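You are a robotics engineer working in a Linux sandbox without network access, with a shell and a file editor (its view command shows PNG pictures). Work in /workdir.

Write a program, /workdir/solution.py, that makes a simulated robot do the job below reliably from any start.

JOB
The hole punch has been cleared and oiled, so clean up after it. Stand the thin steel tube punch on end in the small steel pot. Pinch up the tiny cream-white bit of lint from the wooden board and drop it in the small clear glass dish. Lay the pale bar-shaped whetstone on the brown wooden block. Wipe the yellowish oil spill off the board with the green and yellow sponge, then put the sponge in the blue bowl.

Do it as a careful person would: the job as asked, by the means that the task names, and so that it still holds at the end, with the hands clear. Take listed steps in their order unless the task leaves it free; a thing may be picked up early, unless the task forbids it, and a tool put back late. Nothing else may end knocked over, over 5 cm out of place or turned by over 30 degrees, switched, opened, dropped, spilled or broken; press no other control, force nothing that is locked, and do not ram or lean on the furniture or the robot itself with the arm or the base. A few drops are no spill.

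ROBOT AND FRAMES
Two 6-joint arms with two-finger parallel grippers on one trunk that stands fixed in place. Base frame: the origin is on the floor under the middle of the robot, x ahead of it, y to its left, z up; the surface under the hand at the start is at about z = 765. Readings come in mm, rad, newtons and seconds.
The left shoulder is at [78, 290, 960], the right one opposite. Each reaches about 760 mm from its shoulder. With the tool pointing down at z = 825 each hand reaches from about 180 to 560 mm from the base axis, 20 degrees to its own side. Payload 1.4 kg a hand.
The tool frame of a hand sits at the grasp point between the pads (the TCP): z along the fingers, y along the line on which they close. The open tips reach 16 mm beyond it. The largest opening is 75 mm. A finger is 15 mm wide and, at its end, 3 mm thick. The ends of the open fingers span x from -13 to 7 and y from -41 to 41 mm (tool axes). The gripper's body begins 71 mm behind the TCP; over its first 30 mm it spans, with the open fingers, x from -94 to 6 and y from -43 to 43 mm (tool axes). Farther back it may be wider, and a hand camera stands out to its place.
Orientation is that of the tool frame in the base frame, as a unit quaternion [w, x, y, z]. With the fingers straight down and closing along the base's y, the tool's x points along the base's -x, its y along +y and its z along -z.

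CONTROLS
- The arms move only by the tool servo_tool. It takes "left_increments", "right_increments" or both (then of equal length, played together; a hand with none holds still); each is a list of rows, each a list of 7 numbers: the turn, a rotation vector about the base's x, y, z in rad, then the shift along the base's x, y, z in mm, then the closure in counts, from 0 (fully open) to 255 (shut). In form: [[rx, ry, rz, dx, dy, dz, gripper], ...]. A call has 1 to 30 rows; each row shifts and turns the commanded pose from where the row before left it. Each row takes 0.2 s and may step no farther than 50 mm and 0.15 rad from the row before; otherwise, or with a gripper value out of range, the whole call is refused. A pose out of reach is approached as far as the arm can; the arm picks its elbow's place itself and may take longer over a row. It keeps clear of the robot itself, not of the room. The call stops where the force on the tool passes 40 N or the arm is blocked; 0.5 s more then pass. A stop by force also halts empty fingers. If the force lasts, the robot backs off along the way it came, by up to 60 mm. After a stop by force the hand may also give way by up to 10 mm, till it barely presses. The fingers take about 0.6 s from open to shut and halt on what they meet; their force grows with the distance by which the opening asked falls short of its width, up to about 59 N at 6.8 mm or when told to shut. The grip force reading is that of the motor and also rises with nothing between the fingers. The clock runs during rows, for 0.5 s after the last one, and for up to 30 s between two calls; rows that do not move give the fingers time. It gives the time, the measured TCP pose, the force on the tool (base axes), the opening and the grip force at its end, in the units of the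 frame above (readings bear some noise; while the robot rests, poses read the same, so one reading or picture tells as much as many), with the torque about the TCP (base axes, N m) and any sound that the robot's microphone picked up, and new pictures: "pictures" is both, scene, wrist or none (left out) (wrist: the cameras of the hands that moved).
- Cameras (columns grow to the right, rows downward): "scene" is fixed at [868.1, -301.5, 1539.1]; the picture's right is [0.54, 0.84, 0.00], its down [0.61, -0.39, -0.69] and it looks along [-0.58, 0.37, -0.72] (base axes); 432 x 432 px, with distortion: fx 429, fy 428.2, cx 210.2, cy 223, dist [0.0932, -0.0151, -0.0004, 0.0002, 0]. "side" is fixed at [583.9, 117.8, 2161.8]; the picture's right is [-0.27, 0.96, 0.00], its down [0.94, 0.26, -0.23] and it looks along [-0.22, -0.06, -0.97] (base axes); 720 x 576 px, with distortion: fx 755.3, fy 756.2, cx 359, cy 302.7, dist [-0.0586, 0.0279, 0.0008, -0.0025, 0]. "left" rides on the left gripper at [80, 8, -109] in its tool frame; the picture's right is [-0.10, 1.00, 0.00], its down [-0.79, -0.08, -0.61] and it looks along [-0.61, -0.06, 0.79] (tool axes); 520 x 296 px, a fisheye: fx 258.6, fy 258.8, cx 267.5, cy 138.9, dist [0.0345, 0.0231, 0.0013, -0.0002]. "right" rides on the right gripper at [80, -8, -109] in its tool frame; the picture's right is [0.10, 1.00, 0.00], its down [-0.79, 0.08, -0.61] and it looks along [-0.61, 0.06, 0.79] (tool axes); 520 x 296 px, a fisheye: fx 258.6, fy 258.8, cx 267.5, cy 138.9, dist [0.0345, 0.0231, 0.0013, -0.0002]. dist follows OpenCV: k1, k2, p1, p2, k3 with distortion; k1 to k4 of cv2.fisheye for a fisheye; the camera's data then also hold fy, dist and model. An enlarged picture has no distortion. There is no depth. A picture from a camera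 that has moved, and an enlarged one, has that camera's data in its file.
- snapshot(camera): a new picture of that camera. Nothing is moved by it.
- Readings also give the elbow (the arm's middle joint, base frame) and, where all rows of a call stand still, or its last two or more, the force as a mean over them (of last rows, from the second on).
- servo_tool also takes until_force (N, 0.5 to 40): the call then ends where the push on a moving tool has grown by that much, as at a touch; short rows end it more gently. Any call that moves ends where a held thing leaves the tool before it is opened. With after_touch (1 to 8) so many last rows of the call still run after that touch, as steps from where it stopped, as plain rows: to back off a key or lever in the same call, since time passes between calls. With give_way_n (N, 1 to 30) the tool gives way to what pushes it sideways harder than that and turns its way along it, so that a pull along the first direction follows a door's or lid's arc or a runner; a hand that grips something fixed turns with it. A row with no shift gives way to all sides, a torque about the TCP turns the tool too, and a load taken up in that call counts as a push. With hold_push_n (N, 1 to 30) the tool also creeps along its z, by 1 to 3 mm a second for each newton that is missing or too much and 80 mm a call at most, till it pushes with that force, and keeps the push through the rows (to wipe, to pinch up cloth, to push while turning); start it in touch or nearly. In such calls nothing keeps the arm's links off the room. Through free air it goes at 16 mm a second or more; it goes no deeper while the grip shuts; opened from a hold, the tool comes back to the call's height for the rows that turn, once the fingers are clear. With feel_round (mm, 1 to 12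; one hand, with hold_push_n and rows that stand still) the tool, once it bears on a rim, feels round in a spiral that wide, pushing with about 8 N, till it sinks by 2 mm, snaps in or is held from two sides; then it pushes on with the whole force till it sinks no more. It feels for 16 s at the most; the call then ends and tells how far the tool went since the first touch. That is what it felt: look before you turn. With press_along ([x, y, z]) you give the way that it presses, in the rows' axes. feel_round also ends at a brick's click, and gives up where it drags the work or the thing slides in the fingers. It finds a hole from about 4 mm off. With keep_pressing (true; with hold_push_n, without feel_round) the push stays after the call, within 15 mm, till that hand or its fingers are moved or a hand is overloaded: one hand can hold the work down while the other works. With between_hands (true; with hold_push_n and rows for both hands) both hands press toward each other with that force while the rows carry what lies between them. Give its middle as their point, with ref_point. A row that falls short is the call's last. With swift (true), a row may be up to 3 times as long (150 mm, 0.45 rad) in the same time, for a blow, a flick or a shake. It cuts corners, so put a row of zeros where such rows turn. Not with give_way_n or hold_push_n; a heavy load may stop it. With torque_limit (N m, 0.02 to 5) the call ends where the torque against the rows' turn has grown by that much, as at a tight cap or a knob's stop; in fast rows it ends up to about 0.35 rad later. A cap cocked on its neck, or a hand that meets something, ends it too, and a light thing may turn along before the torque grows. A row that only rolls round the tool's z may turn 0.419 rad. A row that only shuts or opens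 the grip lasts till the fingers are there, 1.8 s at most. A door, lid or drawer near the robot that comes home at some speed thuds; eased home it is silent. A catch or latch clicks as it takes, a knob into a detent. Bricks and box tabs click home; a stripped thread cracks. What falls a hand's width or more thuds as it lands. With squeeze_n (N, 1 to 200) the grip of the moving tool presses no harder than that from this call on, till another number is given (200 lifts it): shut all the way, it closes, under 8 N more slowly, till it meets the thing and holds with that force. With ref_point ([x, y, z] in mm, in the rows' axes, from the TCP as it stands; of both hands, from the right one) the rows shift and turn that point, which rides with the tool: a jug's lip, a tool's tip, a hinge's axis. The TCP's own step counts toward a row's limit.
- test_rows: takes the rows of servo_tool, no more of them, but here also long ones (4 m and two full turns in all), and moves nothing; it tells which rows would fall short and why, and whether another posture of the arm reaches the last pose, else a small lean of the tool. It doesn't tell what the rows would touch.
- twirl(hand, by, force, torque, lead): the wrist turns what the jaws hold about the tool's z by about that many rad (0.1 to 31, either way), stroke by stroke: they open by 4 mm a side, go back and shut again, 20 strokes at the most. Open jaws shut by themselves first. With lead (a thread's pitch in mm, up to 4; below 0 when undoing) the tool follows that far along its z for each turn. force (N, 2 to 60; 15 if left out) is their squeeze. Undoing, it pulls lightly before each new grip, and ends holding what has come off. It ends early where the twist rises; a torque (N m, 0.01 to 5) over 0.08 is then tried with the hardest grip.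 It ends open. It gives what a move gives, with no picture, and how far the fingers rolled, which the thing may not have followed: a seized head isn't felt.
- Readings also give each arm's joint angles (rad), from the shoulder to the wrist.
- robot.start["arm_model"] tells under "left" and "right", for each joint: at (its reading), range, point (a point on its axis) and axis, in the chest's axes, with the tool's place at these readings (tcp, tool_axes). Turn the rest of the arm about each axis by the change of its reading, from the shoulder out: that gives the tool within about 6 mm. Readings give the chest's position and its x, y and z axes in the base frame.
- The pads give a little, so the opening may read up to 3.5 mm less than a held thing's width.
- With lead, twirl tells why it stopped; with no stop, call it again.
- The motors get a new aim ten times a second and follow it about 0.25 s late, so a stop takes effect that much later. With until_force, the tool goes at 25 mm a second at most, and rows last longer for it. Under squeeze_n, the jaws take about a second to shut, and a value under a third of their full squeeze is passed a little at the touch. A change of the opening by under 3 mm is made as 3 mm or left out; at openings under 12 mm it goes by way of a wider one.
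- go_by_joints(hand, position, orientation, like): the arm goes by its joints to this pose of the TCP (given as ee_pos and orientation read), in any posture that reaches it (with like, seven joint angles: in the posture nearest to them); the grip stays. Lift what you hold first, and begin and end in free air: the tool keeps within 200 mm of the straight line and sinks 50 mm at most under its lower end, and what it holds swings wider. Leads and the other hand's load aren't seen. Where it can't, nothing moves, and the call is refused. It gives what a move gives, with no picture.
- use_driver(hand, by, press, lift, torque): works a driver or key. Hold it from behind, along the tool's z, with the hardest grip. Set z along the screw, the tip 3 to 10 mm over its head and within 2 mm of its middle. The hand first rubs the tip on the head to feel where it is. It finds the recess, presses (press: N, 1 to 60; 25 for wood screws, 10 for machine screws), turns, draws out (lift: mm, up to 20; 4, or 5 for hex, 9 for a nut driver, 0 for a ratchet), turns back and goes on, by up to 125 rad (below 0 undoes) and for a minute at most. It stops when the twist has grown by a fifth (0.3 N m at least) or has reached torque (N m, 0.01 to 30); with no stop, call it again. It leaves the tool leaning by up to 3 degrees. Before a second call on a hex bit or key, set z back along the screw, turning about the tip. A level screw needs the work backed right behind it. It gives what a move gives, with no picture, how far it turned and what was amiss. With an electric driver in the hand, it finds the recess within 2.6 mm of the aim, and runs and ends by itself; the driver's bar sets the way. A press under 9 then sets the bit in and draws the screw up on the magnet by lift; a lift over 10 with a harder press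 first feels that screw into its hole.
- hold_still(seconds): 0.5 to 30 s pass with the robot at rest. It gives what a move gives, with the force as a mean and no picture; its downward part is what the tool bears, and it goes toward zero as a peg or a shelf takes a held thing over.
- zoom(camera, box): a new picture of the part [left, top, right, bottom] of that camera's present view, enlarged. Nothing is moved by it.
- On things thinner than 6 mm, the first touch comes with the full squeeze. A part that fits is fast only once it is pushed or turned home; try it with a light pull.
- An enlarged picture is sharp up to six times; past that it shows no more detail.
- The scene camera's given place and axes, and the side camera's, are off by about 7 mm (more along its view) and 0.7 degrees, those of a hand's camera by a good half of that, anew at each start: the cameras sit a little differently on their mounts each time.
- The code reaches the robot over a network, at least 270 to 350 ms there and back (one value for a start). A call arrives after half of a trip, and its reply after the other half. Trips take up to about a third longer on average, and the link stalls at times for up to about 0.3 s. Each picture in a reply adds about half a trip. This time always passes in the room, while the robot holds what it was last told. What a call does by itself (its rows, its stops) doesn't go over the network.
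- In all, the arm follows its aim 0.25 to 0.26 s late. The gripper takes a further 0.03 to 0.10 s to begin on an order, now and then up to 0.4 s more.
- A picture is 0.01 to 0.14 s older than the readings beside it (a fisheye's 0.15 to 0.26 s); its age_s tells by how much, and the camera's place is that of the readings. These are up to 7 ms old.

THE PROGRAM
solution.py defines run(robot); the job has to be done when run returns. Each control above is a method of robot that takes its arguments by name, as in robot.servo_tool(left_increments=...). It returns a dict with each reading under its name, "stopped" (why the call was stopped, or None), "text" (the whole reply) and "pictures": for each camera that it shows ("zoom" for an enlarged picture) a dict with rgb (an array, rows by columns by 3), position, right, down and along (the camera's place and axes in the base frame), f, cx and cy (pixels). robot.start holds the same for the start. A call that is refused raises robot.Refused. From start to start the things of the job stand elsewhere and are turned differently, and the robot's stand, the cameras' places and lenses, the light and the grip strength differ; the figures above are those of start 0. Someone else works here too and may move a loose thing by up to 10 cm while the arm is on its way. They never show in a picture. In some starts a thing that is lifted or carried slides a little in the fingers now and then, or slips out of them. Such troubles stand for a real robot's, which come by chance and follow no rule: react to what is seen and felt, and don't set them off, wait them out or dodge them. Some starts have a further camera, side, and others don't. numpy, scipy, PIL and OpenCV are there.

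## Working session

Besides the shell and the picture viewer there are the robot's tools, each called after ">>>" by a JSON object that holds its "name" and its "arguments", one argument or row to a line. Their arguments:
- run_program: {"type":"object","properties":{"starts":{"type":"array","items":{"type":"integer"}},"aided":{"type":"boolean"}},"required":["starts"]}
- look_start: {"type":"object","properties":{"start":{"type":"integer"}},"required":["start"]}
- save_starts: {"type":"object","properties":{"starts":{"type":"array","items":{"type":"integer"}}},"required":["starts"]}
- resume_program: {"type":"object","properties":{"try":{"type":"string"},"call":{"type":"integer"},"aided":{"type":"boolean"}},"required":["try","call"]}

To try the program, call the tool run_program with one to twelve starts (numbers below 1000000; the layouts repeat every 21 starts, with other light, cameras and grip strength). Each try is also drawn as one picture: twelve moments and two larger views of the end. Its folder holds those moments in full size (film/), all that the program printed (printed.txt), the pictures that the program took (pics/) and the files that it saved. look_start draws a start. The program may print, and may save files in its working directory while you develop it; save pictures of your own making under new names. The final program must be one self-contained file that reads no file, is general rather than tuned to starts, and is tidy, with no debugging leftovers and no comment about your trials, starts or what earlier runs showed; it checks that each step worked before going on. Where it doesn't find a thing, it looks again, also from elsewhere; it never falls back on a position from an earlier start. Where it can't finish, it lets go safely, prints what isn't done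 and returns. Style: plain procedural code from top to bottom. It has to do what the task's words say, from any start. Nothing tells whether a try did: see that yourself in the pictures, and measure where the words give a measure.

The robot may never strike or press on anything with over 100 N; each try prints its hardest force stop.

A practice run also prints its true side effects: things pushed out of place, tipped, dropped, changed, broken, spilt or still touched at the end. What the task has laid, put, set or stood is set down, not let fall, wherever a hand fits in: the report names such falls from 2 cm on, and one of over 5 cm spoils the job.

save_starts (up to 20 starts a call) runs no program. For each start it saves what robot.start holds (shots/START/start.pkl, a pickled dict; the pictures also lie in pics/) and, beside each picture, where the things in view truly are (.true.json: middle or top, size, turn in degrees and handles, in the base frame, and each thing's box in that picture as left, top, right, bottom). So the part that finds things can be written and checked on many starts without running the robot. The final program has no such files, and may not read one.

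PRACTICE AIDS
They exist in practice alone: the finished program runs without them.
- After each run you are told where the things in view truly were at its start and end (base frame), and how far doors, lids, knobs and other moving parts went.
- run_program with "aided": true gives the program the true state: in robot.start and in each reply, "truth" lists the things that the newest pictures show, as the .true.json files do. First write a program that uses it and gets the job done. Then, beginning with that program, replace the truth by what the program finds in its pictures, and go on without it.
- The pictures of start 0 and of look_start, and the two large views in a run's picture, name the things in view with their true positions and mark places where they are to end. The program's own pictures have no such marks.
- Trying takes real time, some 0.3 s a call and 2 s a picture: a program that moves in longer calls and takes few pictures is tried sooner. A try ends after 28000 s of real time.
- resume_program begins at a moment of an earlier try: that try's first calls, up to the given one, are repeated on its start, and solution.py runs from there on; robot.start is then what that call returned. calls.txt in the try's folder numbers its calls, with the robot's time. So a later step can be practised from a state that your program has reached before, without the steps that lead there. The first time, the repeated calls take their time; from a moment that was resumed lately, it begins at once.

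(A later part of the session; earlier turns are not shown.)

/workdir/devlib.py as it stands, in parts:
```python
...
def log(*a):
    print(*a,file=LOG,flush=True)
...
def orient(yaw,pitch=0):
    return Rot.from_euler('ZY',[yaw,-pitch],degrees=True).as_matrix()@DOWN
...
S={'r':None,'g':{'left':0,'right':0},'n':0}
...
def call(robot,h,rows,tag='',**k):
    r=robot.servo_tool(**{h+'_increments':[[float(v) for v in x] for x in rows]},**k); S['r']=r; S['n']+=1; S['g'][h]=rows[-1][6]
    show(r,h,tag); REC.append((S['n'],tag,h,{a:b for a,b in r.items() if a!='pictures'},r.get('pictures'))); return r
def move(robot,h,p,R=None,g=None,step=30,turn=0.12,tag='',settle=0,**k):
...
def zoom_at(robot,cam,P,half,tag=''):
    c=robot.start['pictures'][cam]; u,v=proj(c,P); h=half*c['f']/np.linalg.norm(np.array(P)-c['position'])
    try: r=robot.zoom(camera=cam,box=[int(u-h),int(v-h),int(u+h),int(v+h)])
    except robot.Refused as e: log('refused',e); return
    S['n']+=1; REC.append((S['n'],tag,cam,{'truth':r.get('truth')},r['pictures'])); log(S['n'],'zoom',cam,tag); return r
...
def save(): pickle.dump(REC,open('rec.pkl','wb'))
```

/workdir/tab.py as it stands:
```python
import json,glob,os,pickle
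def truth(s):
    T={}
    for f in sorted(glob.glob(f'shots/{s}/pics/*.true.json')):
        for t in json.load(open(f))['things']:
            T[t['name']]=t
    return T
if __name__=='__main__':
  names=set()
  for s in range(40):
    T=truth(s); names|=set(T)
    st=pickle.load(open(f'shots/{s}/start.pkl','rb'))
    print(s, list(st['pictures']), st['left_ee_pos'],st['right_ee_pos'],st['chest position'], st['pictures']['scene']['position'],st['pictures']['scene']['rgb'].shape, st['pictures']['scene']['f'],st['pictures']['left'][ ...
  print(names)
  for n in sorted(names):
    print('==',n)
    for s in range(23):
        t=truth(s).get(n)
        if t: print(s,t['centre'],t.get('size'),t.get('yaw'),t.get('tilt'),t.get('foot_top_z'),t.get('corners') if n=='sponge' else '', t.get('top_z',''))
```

View /workdir/v/a.png

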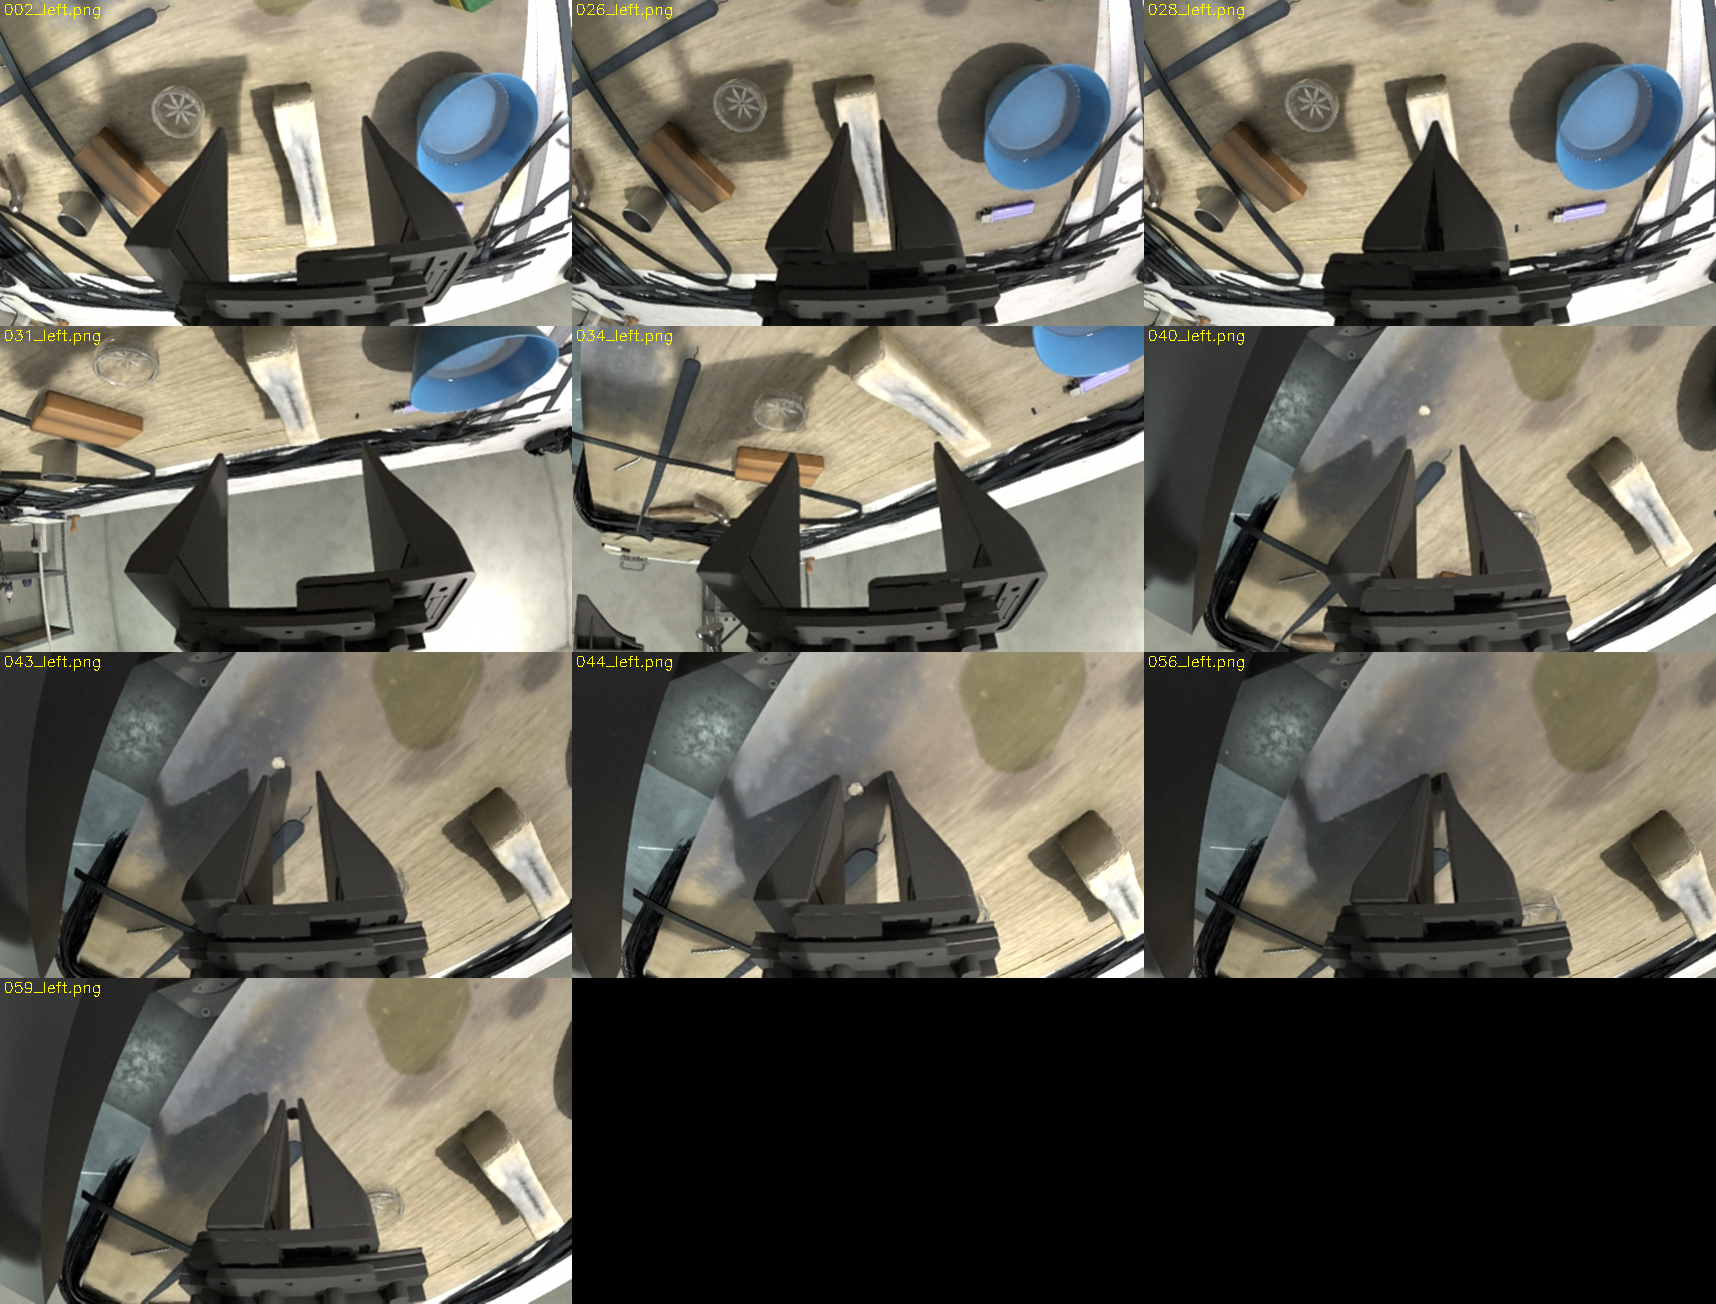

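```bash
cd /workdir; cat > cam.py <<'E'
import numpy as np,cv2,pickle,json
from scipy.spatial.transform import Rotation as Rot
from scipy.optimize import least_squares
def axes(c): return np.array([c['right'],c['down'],c['along']],float)
def project(c,P):
    d=(np.asarray(P,float)-c['position'])@axes(c).T
    z=np.maximum(d[...,2],1e-3); x,y=d[...,0]/z,d[...,1]/z
    k=c.get('dist')
    if k is not None:
        r2=x*x+y*y
        if c['model']=='fisheye':
            r=np.sqrt(r2)+1e-9; t=np.arctan(r); t2=t*t
            s=t*(1+t2*(k[0]+t2*(k[1]+t2*(k[2]+t2*k[3]))))/r; x,y=x*s,y*s
        else:
            r2=np.minimum(r2,1.5)
            s=1+r2*(k[0]+r2*(k[1]+r2*k[4])); x,y=x*s+2*k[2]*x*y+k[3]*(r2+2*x*x),y*s+k[2]*(r2+2*y*y)+2*k[3]*x*y
    return np.stack([c['cx']+c['f']*x,c['cy']+c.get('fy',c['f'])*y],-1)
def grid(x0,x1,y0,y1,z,res):
    X,Y=np.meshgrid(np.arange(x0,x1,res),np.arange(y0,y1,res),indexing='ij')
    return np.stack([X,Y,np.full_like(X,z,dtype=float)],-1)
def ortho(c,G):
    uv=project(c,G).astype(np.float32); h,w=c['rgb'].shape[:2]
    ok=(uv[...,0]>0)&(uv[...,0]<w-1)&(uv[...,1]>0)&(uv[...,1]<h-1)
    uv[~ok]=-10
    return cv2.remap(c['rgb'],uv[...,0],uv[...,1],cv2.INTER_LINEAR),ok
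def moved(c,v,about=None):
    R=Rot.from_rotvec(v[:3]).as_matrix(); o=np.array(c['position'],float) if about is None else np.array(about,float)
    n=dict(c); n['position']=o+R@(c['position']-o)+v[3:]
    for k in('right','down','along'): n[k]=R@np.array(c[k],float)
    return n
def load(png):
    c=json.load(open(png[:-4]+'.json')); c={k:(np.array(v) if isinstance(v,list) else v) for k,v in c.items()}
    c['rgb']=cv2.imread(png)[...,::-1].copy(); return c
def hp(im,s1=1,s2=6):
    g=np.log(im.astype(np.float32).mean(2)+12)
    return cv2.GaussianBlur(g,(0,0),s1)-cv2.GaussianBlur(g,(0,0),s2)
def register(c,G,ref,refok,about,stages=((24,24),(20,8),(16,4),(16,3))):
    res=G[1,0,0]-G[0,0,0]; B=hp(ref); v=np.zeros(6)
    for hw,sr in stages:
        cc=moved(c,v,about); im,ok=ortho(cc,G); A=hp(im)
        ok=ok&(np.linalg.norm(G-cc['position'],axis=-1)<4*(cc['position'][2]-765)+30)&(np.linalg.norm(G-cc['position'],axis=-1)<600)
        P=[];U=[]
        for i in range(hw+sr,G.shape[0]-hw-sr,hw//2):
            for j in range(hw+sr,G.shape[1]-hw-sr,hw//2):
                if not ok[i-hw:i+hw+1,j-hw:j+hw+1].all() or not refok[i,j]: continue
                m=cv2.matchTemplate(B[i-hw-sr:i+hw+sr+1,j-hw-sr:j+hw+sr+1],A[i-hw:i+hw+1,j-hw:j+hw+1],cv2.TM_CCOEFF_NORMED)
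                _,mx,_,(b,a)=cv2.minMaxLoc(m)
                if mx<0.45 or not(0<a<2*sr and 0<b<2*sr): continue
                da=0.5*(m[a-1,b]-m[a+1,b])/(m[a-1,b]+m[a+1,b]-2*mx-1e-9); db=0.5*(m[a,b-1]-m[a,b+1])/(m[a,b-1]+m[a,b+1]-2*mx-1e-9)
                P.append(G[i,j]+[(a+da-sr)*res,(b+db-sr)*res,0]); U.append(project(cc,G[i,j]))
        if len(P)<8: return None,0
        P=np.array(P);U=np.array(U)
        for fs in((6,2) if sr>6 else (0.7,)):
            f=lambda x:np.r_[(project(moved(c,x,about),P)-U).ravel(),x[:3]*8,x[3:]/25]
            v=least_squares(f,v,loss='cauchy',f_scale=fs,x_scale=[.01]*3+[2]*3).x
    e=np.linalg.norm(project(moved(c,v,about),P)-U,axis=1)
    return v,int((e<1).sum())
E
cat > r2.py <<'E'
from cam import *
import glob
G=grid(180,700,-450,450,765,1.5)
# reference from start 2 side camera (arms clear), in start-0 coordinates
from tab import truth
c=load('shots/2/pics/000_side.png'); T=json.load(open('shots/2/pics/000_side.true.json'))['things']
for t in T:
    b=t['box']; print(t['name'],(project(c,t['centre'])-[(b[0]+b[2])/2,(b[1]+b[3])/2]).round(1))
im,ok=ortho(c,G+[100,-50,0]); im=im[...,::-1].copy()
for t in T:
    p=np.array(t['centre'])-[100,-50,0]; cv2.drawMarker(im,(int((p[1]+450)/1.5),int((p[0]-180)/1.5)),(0,0,255),0,8)
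cv2.imwrite('v/a.png',cv2.resize(im,None,fx=2,fy=2))
E
python3 r2.py
```

```text
fine hole punch [ 1.1 -3.2]
tool pot [ 1.7 -4.2]
glass dish [ 0.1 -4.6]
whetstone [-1.7 -6.4]
burnishing block [ 0.5 -5.6]
sponge [-1.8 -4.9]
water bowl [-4.4 -0.7]
stitched belt [-70.5  50.5]
cobbler's hammer [ 3.1 -7.2]
belt blank [52.1 50.7]
belt blank [52.8 49.9]
belt blank [57.8 41.9]
belt blank [63.2 69.3]Traceback (most recent call last):
  File "/workdir/r2.py", line 8, in <module>
    b=t['box']; print(t['name'],(project(c,t['centre'])-[(b[0]+b[2])/2,(b[1]+b[3])/2]).round(1))
      ~^^^^^^^
KeyError: 'box'
```

View /workdir/v/a.png

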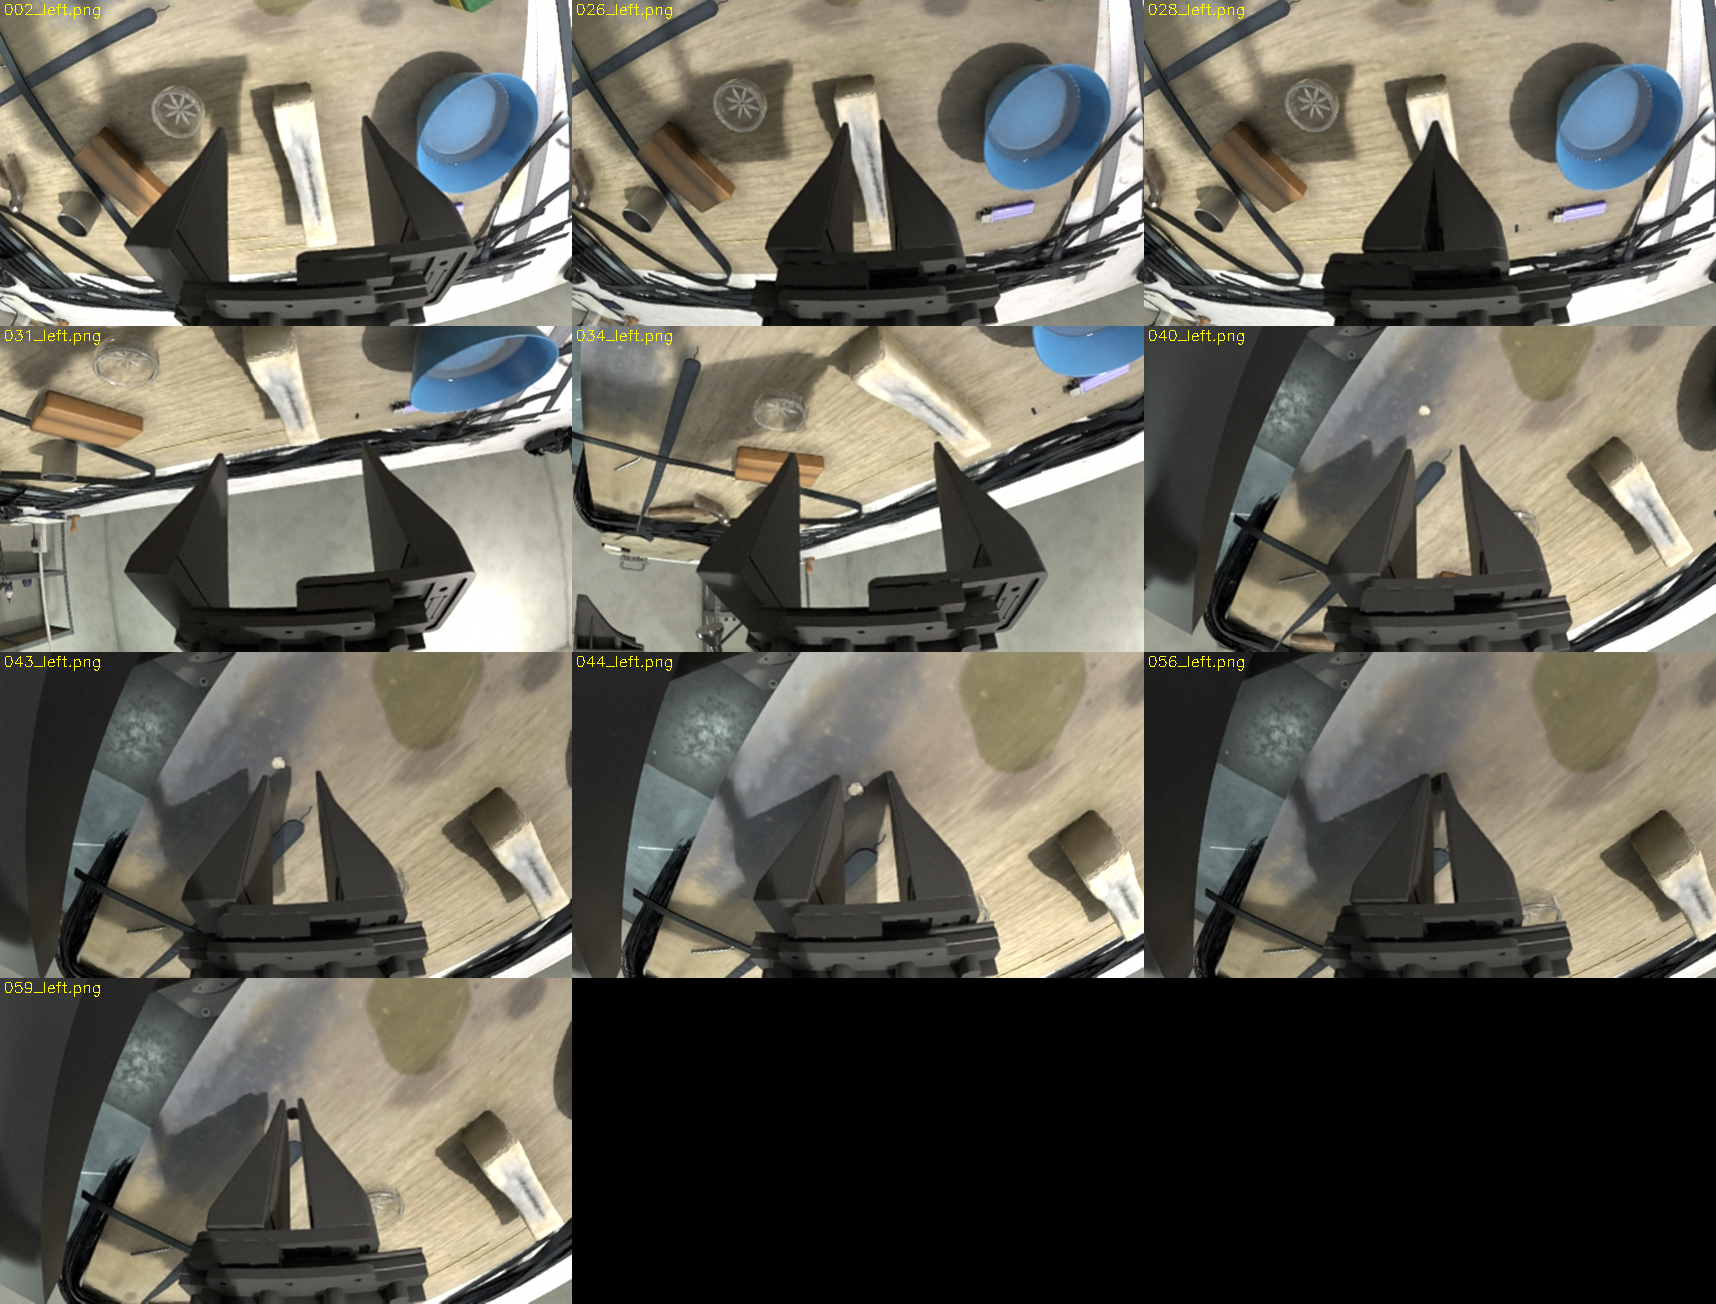

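```bash
cd /workdir; cat > ref.py <<'E'
from cam import *
from tab import truth
G=grid(180,700,-450,450,765,1.5)
def shift(s): return np.array(truth(s%21)['glass dish']['centre'])-[400,13,774]
def truecam(s,name='side'):
    c=load(f'shots/{s}/pics/000_{name}.png'); T=json.load(open(f'shots/{s}/pics/000_{name}.true.json'))['things']
    T=[t for t in T if 'box' in t and t['name'] in('fine hole punch','tool pot','glass dish','whetstone','burnishing block','sponge','lighter')]
    P=np.array([t['centre'] for t in T]);U=np.array([[(t['box'][0]+t['box'][2])/2,(t['box'][1]+t['box'][3])/2] for t in T])
    r=least_squares(lambda x:np.r_[(project(moved(c,x),P)-U).ravel(),x[:3]/0.01,x[3:]/5],np.zeros(6),x_scale=[.01]*3+[2]*3)
    return moved(c,r.x)
if __name__=='__main__':
    ims=[]
    for s in range(40):
        c=truecam(s); im,ok=ortho(c,G+shift(s)); im=im.astype(np.float32); im/=np.median(im[150:250,250:350],axis=(0,1))/[170,150,120]; im[~ok]=np.nan
        ims.append(im)
    ref=np.nan_to_num(np.nanmedian(ims,0)).clip(0,255).astype(np.uint8)
    ims=[]
    for s in range(40):
        c=truecam(s); Gs=G+shift(s)
        A=hp(ortho(c,Gs)[0]); 
        W=np.eye(2,3,dtype=np.float32)
        try: _,W=cv2.findTransformECC(hp(ref).clip(-.1,.1),A.clip(-.1,.1),W,cv2.MOTION_AFFINE,(3,40,1e-4),ortho(c,Gs)[1].astype(np.uint8),1)
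        except Exception as e: continue
        im,ok=ortho(c,Gs); im=im.astype(np.float32); im/=np.median(im[150:250,250:350],axis=(0,1))/[170,150,120]; im[~ok]=np.nan
        ims.append(cv2.warpAffine(im,W,im.shape[1::-1],flags=cv2.INTER_LINEAR|cv2.WARP_INVERSE_MAP,borderValue=(np.nan,)*3))
    ref=np.nan_to_num(np.nanmedian(ims,0)).clip(0,255).astype(np.uint8)
    im=ref[...,::-1].copy()
    for p in [(260,50),(400,13),(268,-240)]: cv2.drawMarker(im,(int(round((p[1]+450)/1.5)),int(round((p[0]-180)/1.5))),(0,0,255),0,4)
    np.save('ref.npy',ref); cv2.imwrite('v/a.png',cv2.resize(im,None,fx=2,fy=2))
E
python3 ref.py 2>&1 | grep -v Warn; cat > r3.py <<'E'
from ref import *
import time
ref=np.load('ref.npy'); refok=ref.sum(2)>0
np.set_printoptions(suppress=True,linewidth=200)
for s in range(14):
    st=pickle.load(open(f'shots/{s}/start.pkl','rb'))
    for h in('left','right'):
        v,n=register(st['pictures'][h],G+shift(s),ref,refok,st[h+'_ee_pos'])
        print(s,h,n,None if v is None else (np.degrees(v[:3]).round(1),v[3:].round(1)))
for n,tag,h,r,p in pickle.load(open('runs/004_start0/rec.pkl','rb')):
    if p and h in p:
        v,k=register(p[h],G,ref,refok,r[h+'_ee_pos']); print(n,tag,k,None if v is None else (np.degrees(v[:3]).round(1),v[3:].round(1)))
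E
time python3 r3.py
```

```text
0 left 576 (array([ 0.4,  1.5, -4.7]), array([-2.1,  4.7,  2.8]))
0 right 599 (array([-1.9, -1.1, -3.2]), array([ 5.1, -4.8, -6.6]))
1 left 492 (array([ 1.3, -1.9,  2.1]), array([ 3. , -1.6,  1.5]))
1 right 600 (array([-3.3,  0.5,  1. ]), array([-3.1, -5.9, -2.3]))
2 left 499 (array([-0.6, -2.2, -0.9]), array([-4.3, -1.1, -4.4]))
2 right 235 (array([2.5, 1. , 1.1]), array([ 3.2,  4. , -5.7]))
3 left 429 (array([0.5, 0.7, 0.2]), array([-2. ,  0.5,  0.5]))
3 right 613 (array([-1.1, -4.4,  2.3]), array([ 0.8,  6.1, -3.4]))
4 left 523 (array([ 2.2,  1.5, -2. ]), array([ 7.7,  8.5, -0.6]))
4 right 463 (array([-2.5,  3.3,  1.5]), array([  9.1, -13.8,  -8.3]))
5 left 466 (array([2.7, 0.2, 0.3]), array([-0.2,  2.3, -4. ]))
5 right 688 (array([ 2.3, -2. , -1.8]), array([-3.3,  3.2,  3.9]))
6 left 529 (array([ 1.4,  0.8, -2.3]), array([0.1, 3.4, 0.5]))
6 right 201 (array([ 1.8,  2.9, -1. ]), array([ 0.7, -0. , -5.3]))
7 left 491 (array([-1.8, -2.7,  3.7]), array([ 1.2, -7.3, -3.7]))
7 right 390 (array([-2.8,  1.3,  0.6]), array([ 1.7, -5.9,  0.6]))
8 left 574 (array([-0.3, -1.3, -1. ]), array([ 0.3, -2.3,  3.8]))
8 right 49 (array([ 5. , -5.5, -2. ]), array([-18.1,  28.6, -58.7]))
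9 left 386 (array([ 1.6,  1.5, -1.1]), array([1.5, 2.6, 6.5]))
9 right 117 (array([-2.8,  3.3,  2.3]), array([ 10.3, -32.3,  -3.7]))
10 left 447 (array([-3.1, -4.2,  3. ]), array([-6.7, -5.8,  8. ]))
10 right 584 (array([ 0.5, -1.8, -0.1]), array([-0.6, -1.8, -0.8]))
11 left 559 (array([ 1.9,  2.8, -0.6]), array([ 5. ,  2.9, -5.6]))
11 right 242 (array([1.2, 1.9, 1.9]), array([-3. ,  7.8, -7.7]))
12 left 436 (array([-1.8, -4.9, -1.4]), array([ 0.5, -5.7,  0.9]))
12 right 270 (array([1.7, 1.9, 1.2]), array([ 1.9,  4.5, -8.6]))
13 left 549 (array([2.1, 1.6, 0.7]), array([ 1.2,  2.8, -2.7]))
13 right 523 (array([-5.7,  0.1,  0.1]), array([ 5.1, -8.9, -5.5]))
2  ->[380 130 900] 36 (array([-4.2, -4.6, -3.3]), array([-28.1,  14.4, -20.6]))
21 g 41 (array([-6.5, -6.3, -4. ]), array([-23.8,  20.8, -32.4]))
22 g 74 (array([-2.5, -0.1, -5.7]), array([-3.6, 17.7, -8.3]))
23 g 206 (array([ 0. ,  1.5, -4.8]), array([-3.2,  5. ,  1.9]))
26  ->[380 130 900] 20 (array([-1.3, -3.1,  0.3]), array([ -0.7,  14.7, -22.7]))
28  ->[380 130 900] 202 (array([ 1.2,  0.2, -3.8]), array([-0.2, 11.4, -6.1]))
30  ->[380 130 900] 295 (array([ 0.4,  1.2, -5.8]), array([-6.8, -0.6,  2.1]))
33  ->[260.  50. 857.] 295 (array([ 1.1,  1.2, -4.4]), array([4.6, 9.1, 1.9]))
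35  ->[260.  50. 812.] 258 (array([ 1.1,  1.1, -4.5]), array([4.7, 9.9, 1.6]))
36 touch 161 (array([ 1.3,  1.3, -4.5]), array([ 3.8, 10. ,  1.9]))
46 shut 176 (array([ 1.3,  1.3, -4.5]), array([ 4. , 10.2,  2. ]))
48 up 267 (array([ 1.1,  1.3, -4.5]), array([ 4.2, 10.4, -0.3]))
real	0m52.368s
user	0m51.290s
sys	0m1.688s
```

```bash
cd /workdir; cat > e2.py <<'E'
def go(robot,h,p,R=None,n=2,**k):
    pic=k.pop('pictures','none')
    for i in range(n):
        r=move(robot,h,p,R,pictures=pic if i==n-1 else 'none',**k)
    return r
def pos(h): return np.array(S['r'][h+'_ee_pos'])
def down(robot,h,d,f,**k):
    n=int(np.ceil(d/4)); return call(robot,h,[[0,0,0,0,0,-d/n,S['g'][h]]]*n,'touch',until_force=f,**k)
def grip(robot,h,g,n=3,**k): return call(robot,h,[[0]*6+[g]]*n,'grip',**k)
def up(robot,h,d,**k): return call(robot,h,[[0,0,0,0,0,d/4,S['g'][h]]]*4,'up',**k)
def vec(a): return np.array([np.cos(np.radians(a)),np.sin(np.radians(a)),0])
def az(h,p): return np.degrees(np.arctan2(p[1]-(300 if h=='left' else -300),p[0]-60))
def park(robot,h):
    s=1 if h=='left' else -1
    move(robot,h,[209,513*s,960],orient(55*s,15),step=45,turn=.14)
def tr(r,*names):
    T=truth(r)
    for n in names: log('   TRUE',T.get(n))
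def run(robot):
  try:
    S['r']=robot.start; T=truth(robot.start); C=lambda n:np.array(T[n]['centre'])
    two=C('glass dish')[0]>480
    off={'left':np.array([-4,-1,-4.]) if two else np.array([-2,0,0.]),'right':np.array([3,4,-6.]) if two else np.array([1,6,-3.])}
    park(robot,'left'); park(robot,'right')
    for x in (330,560):
        for y in (-250,20,290): zoom_at(robot,'scene',[x,y,765],170,'tile')
    h='right'
    P=np.array([318,-190,768.])+(C('glass dish')-[450,63,774]); pot=C('tool pot')
    move(robot,h,[P[0],P[1],920],orient(10,5),step=45,pictures='wrist')
    move(robot,h,pot+[-120,0,130],orient(az(h,pot),0),step=45,pictures='wrist')
    move(robot,h,pot+[-120,0,130],orient(az(h,pot),25),step=45,pictures='wrist')
    move(robot,h,[300,-100,900],orient(70,0),step=45,pictures='wrist')
    g=P+17*vec(64); R=orient(64,-28)
    tip=R@[-3,0,15]
    go(robot,h,g-tip-off[h]+[0,0,70],R,n=1,g=150,pictures='wrist')
    go(robot,h,g-tip-off[h]+[0,0,25],R,pictures='wrist')
    down(robot,h,40,5,pictures='wrist')
    grip(robot,h,255,4,pictures='wrist')
    r=up(robot,h,100,pictures='both'); tr(r,'fine hole punch')
    a=az(h,pot); R=orient(a,55)
    go(robot,h,[*(pot[:2]-70*vec(a)[:2]),895],R,n=1,pictures='wrist')
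    r=zoom_at(robot,'scene',pos(h),90); tr(r,'fine hole punch')
    foot=R@[-3,0,15]
    go(robot,h,np.array([*(pot[:2]+6*vec(a)[:2]),888])-foot-off[h],R,pictures='wrist')
    r=zoom_at(robot,'scene',pot+[0,0,50],90); tr(r,'fine hole punch')
    down(robot,h,75,4,pictures='wrist')
    r=zoom_at(robot,'scene',pot+[0,0,30],60); tr(r,'fine hole punch','tool pot')
    grip(robot,h,200,4,pictures='wrist')
    move(robot,h,pos(h)-40*vec(a)+[0,0,30],pictures='wrist')
    r=zoom_at(robot,'scene',pot+[0,0,30],60); tr(r,'fine hole punch','tool pot')
    up(robot,h,60); park(robot,h)
    h='left'; st=C('whetstone'); B=C('burnishing block')
    for p,R in (([300,250,920],orient(0,5)),([330,120,900],orient(-60,10)),([400,200,900],orient(40,0)),([420,100,900],orient(-25,25))):
        move(robot,h,p,R,step=45,pictures='wrist')
    pit=45 if two else 38
    R=orient(0,pit); g=np.array([st[0]-(15 if two else 0),st[1],795.])-R@[0,0,5]
    go(robot,h,g-off[h]+[0,0,75],R,n=1,g=0,pictures='wrist')
    go(robot,h,g-off[h]+[0,0,35],R,n=1,g=0,pictures='wrist')
    go(robot,h,g-off[h],R,pictures='wrist')
    r=zoom_at(robot,'scene',st+[-60,0,20],130)
    grip(robot,h,255,4)
    r=up(robot,h,70,pictures='both'); tr(r,'whetstone')
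    a=az(h,B); R=orient(a,pit+(8 if two else 0))
    t=np.array([*(B[:2]-(20 if two else 0)*vec(a)[:2]),g[2]+22+25])-R@[0,0,5]*[1,1,0]-off[h]
    r=go(robot,h,t+[0,0,15],R,n=1,step=20,pictures='both'); tr(r,'whetstone')
    r=go(robot,h,t,R,n=1,pictures='both'); tr(r,'whetstone')
    r=down(robot,h,50,8,pictures='both'); tr(r,'whetstone')
    grip(robot,h,0,4)
    r=move(robot,h,pos(h)-35*vec(a)+[0,0,55],pictures='both'); tr(r,'whetstone','burnishing block')
    sp=T['sponge']; c=np.array(sp['corners']); e=[c[1]-c[0],c[2]-c[1]]; e=max(e,key=lambda v:np.hypot(v[0],v[1])); ya=(np.degrees(np.arctan2(e[1],e[0]))+90)%180-90
    g=np.array([*sp['centre'][:2],790.]); R=orient(ya,10)
    go(robot,h,g+[0,0,110],R,n=1,step=45,pictures='wrist')
    go(robot,h,g-off[h]+[0,0,40],R,pictures='wrist')
    go(robot,h,g-off[h],R,n=1)
    grip(robot,h,255,6,squeeze_n=12,pictures='wrist')
    r=up(robot,h,50,pictures='both'); tr(r,'sponge')
    oil=C('glass dish')+[-105,142,0]; R=orient(0,10)
    go(robot,h,np.array([oil[0]+10,oil[1]+70,820])-off[h],R,n=1,pictures='wrist')
    down(robot,h,50,4,pictures='wrist')
    call(robot,h,[[0,0,0,0,0,0,255]]*3+[[0,0,0,0,-10,0,255]]*14,'wipe',hold_push_n=5,press_along=[0,0,-1],pictures='wrist')
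    r=zoom_at(robot,'scene',oil,110); tr(r,'sponge')
    up(robot,h,50); bowl=C('water bowl'); a=az(h,bowl); R=orient(a,10 if two else 15)
    go(robot,h,np.array([bowl[0]-100,bowl[1],890]),R,n=1,pictures='wrist')
    r=zoom_at(robot,'scene',oil,110)
    go(robot,h,np.array([bowl[0],bowl[1],865])-off[h],R,pictures='wrist')
    r=down(robot,h,90,4,pictures='both'); tr(r,'sponge','water bowl')
    grip(robot,h,20,4)
    r=up(robot,h,90,pictures='both'); tr(r,'sponge','water bowl')
    park(robot,h)
    r=zoom_at(robot,'scene',oil,110);r=zoom_at(robot,'scene',bowl,110)
  finally: save()
E
cat devlib.py e2.py > solution.py
```

```text
(no output)
```

>>> {"name": "run_program", "arguments": {
  "starts": [2,3],
  "aided": true
}}

```text
start 2: the program ran to its end; ended at 124 s after 67 calls; force stops 0; side effects: sponge was let fall 4 cm into its place; picture: runs/005_start2/film.png
truly, at the start (base frame, mm): fine hole punch middle [368.0, -290.0, 768.0], turned 64.0 degrees; tool pot middle [592.0, -272.0, 790.0], turned 12.0 degrees; glass dish middle [500.0, -37.0, 774.0], turned -90.0 degrees; whetstone middle [599.0, 80.0, 788.0], turned 0.0 degrees; burnishing block middle [628.0, -141.0, 776.0], turned -16.0 degrees; sponge middle [360.0, 273.0, 781.0]; water bowl middle [544.0, 213.0, 793.0], turned -83.0 degrees; stitched belt middle [415.0, -520.0, 775.0], its own corners [[394.0, -34.0, 766.0], [350.0, -1016.0, 770.0], [466.0, -793.0, 779.0], [429.0, -366.0, 766.0]], 100% lying open; cobbler's hammer middle [501.0, -448.0, 778.0], turned 46.0 degrees; belt blank middle [488.0, -615.0, 734.0], its own corners [[911.0, -614.0, 771.0], [273.0, -616.0, 758.0], [276.0, -535.0, 464.0], [912.0, -632.0, 772.0]], 100% lying open; belt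 blank middle [494.0, -607.0, 728.0], its own corners [[847.0, -580.0, 768.0], [247.0, -585.0, 436.0], [266.0, -633.0, 751.0], [936.0, -604.0, 770.0]], 100% lying open; belt blank middle [509.0, -572.0, 726.0], its own corners [[627.0, -539.0, 781.0], [461.0, -604.0, 797.0], [289.0, -529.0, 424.0], [961.0, -578.0, 764.0]], 100% lying open; belt blank middle [506.0, -609.0, 737.0], its own corners [[919.0, -587.0, 766.0], [295.0, -559.0, 505.0], [295.0, -577.0, 502.0], [679.0, -624.0, 767.0]], 100% lying open; belt blank middle [500.0, -612.0, 722.0], its own corners [[941.0, -607.0, 768.0], [284.0, -499.0, 433.0], [284.0, -516.0, 427.0], [942.0, -624.0, 762.0]], 100% lying open; belt blank middle [499.0, -634.0, 731.0], its own corners [[925.0, -622.0, 770.0], [276.0, -528.0, 482.0], [269.0, -627.0, 671.0], [808.0, -656.0, 767.0]], 100% lying open; belt blank middle [474.0, -657.0, 721.0], its own corners [[900.0, -634.0, 773.0], [240.0, -617.0, 418.0], [245.0, -668.0, 715.0], [470.0, -681.0, 779.0]], 100% lying open
truly, at the end (base frame, mm): fine hole punch middle [376.0, -269.0, 770.0], turned 99.0 degrees; tool pot middle [592.0, -272.0, 790.0], turned 12.0 degrees; bit of lint middle [360.0, 0.0, 767.0], turned -90.0 degrees; glass dish middle [500.0, -37.0, 774.0], turned -90.0 degrees; whetstone middle [602.0, -23.0, 788.0], turned -22.0 degrees; burnishing block middle [628.0, -141.0, 776.0], turned -16.0 degrees; sponge middle [542.0, 213.0, 799.0]; water bowl middle [544.0, 213.0, 793.0], turned -83.0 degrees; stitched belt middle [415.0, -520.0, 775.0], its own corners [[394.0, -34.0, 766.0], [350.0, -1016.0, 770.0], [466.0, -793.0, 779.0], [429.0, -366.0, 766.0]], 100% lying open; brown paper middle [420.0, 751.0, 769.0], its own corners [[348.0, 810.0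, 774.0], [388.0, 676.0, 780.0], [478.0, 687.0, 785.0], [463.0, 835.0, 774.0]], 100% lying open; belt blank middle [488.0, -615.0, 734.0], its own corners [[911.0, -614.0, 771.0], [273.0, -616.0, 758.0], [276.0, -535.0, 464.0], [912.0, -632.0, 772.0]], 100% lying open; belt blank middle [494.0, -607.0, 728.0], its own corners [[847.0, -580.0, 768.0], [247.0, -586.0, 436.0], [266.0, -633.0, 751.0], [936.0, -604.0, 770.0]], 100% lying open; belt blank middle [474.0, -657.0, 721.0], its own corners [[900.0, -634.0, 773.0], [240.0, -617.0, 418.0], [245.0, -668.0, 715.0], [470.0, -681.0, 779.0]], 100% lying open; belt blank middle [509.0, -572.0, 726.0], its own corners [[627.0, -539.0, 781.0], [461.0, -604.0, 797.0], [289.0, -529.0, 424.0], [961.0, -578.0, 764.0]], 100% lying open; belt blank middle [506.0, -609.0, 737.0], its own corners [[919.0, -587.0, 766.0], [295.0, -559.0, 505.0], [295.0, -577.0, 502.0], [679.0, -624.0, 767.0]], 100% lying open; belt blank middle [451.0, -698.0, 716.0], its own corners [[718.0, -548.0, 785.0], [224.0, -658.0, 366.0], [632.0, -768.0, 777.0], [700.0, -758.0, 778.0]], 99% lying open
truly, parts that move: gas lever slides from 0 (shut) to 3 (open) mm: -0 at the start, -0 to -0 on the way, -0 at the end; spark wheel turns from 0 (shut) to 360 (open) degrees: -0 at the start, -0 to -0 on the way, -0 at the end

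start 3: the program ran to its end; ended at 125 s after 67 calls; force stops 0; side effects: sponge was let fall 5 cm into its place; picture: runs/005_start3/film.png
truly, at the start (base frame, mm): fine hole punch middle [318.0, -190.0, 768.0], turned 64.0 degrees; tool pot middle [461.0, -94.0, 790.0], turned -163.0 degrees; glass dish middle [450.0, 63.0, 774.0], turned -90.0 degrees; whetstone middle [549.0, 180.0, 788.0], turned 0.0 degrees; burnishing block middle [598.0, -47.0, 776.0], turned -161.0 degrees; sponge middle [366.0, 390.0, 781.0]; water bowl middle [546.0, 365.0, 793.0], turned -111.0 degrees; steel rule middle [534.0, 498.0, 762.0], turned 14.0 degrees; cobbler's hammer middle [451.0, -348.0, 778.0], turned 46.0 degrees; looped strap middle [559.0, -233.0, 773.0], its own corners [[210.0, -155.0, 763.0], [435.0, -531.0, 791.0], [716.0, -278.0, 765.0], [717.0, -113.0, 766.0]], 96% lying open
truly, at the end (base frame, mm): fine hole punch middle [465.0, -90.0, 800.0], turned 46.0 degrees; tool pot middle [461.0, -94.0, 790.0], turned -163.0 degrees; glass dish middle [450.0, 63.0, 774.0], turned -90.0 degrees; whetstone middle [596.0, -40.0, 809.0], turned -34.0 degrees; burnishing block middle [598.0, -47.0, 776.0], turned -161.0 degrees; sponge middle [546.0, 365.0, 801.0]; water bowl middle [546.0, 365.0, 793.0], turned -111.0 degrees; stitched belt middle [365.0, -420.0, 775.0], its own corners [[344.0, 66.0, 766.0], [300.0, -916.0, 770.0], [416.0, -693.0, 779.0], [379.0, -266.0, 766.0]], 100% lying open; belt blank middle [401.0, -598.0, 716.0], its own corners [[669.0, -448.0, 785.0], [174.0, -558.0, 366.0], [582.0, -668.0, 777.0], [650.0, -658.0, 778.0]], 99% lying open; belt blank middle [424.0, -557.0, 721.0], its own corners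 [[850.0, -534.0, 773.0], [190.0, -517.0, 418.0], [195.0, -568.0, 715.0], [420.0, -581.0, 779.0]], 100% lying open; belt blank middle [438.0, -515.0, 734.0], its own corners [[861.0, -514.0, 771.0], [223.0, -516.0, 758.0], [226.0, -435.0, 464.0], [862.0, -532.0, 772.0]], 100% lying open; belt blank middle [448.0, -571.0, 730.0], its own corners [[865.0, -544.0, 772.0], [182.0, -534.0, 436.0], [180.0, -584.0, 670.0], [350.0, -608.0, 782.0]], 100% lying open; belt blank middle [444.0, -507.0, 728.0], its own corners [[797.0, -480.0, 768.0], [197.0, -485.0, 436.0], [216.0, -533.0, 751.0], [886.0, -504.0, 770.0]], 100% lying open; belt blank middle [437.0, -572.0, 720.0], its own corners [[870.0, -575.0, 769.0], [216.0, -452.0, 442.0], [295.0, -613.0, 772.0], [751.0, -607.0, 767.0]], 100% lying open; belt blank middle [435.0, -598.0, 721.0], its own corners [[861.0, -589.0, 770.0], [194.0, -517.0, 441.0], [193.0, -534.0, 436.0], [775.0, -630.0, 766.0]], 100% lying open; belt blank middle [450.0, -534.0, 731.0], its own corners [[876.0, -522.0, 770.0], [226.0, -428.0, 482.0], [219.0, -527.0, 671.0], [758.0, -556.0, 767.0]], 100% lying open
truly, parts that move: spark wheel turns from 0 (shut) to 360 (open) degrees: -0 at the start, -0 to -0 on the way, -0 at the end; gas lever slides from 0 (shut) to 3 (open) mm: -0 at the start, -0 to -0 on the way, -0 at the end
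```

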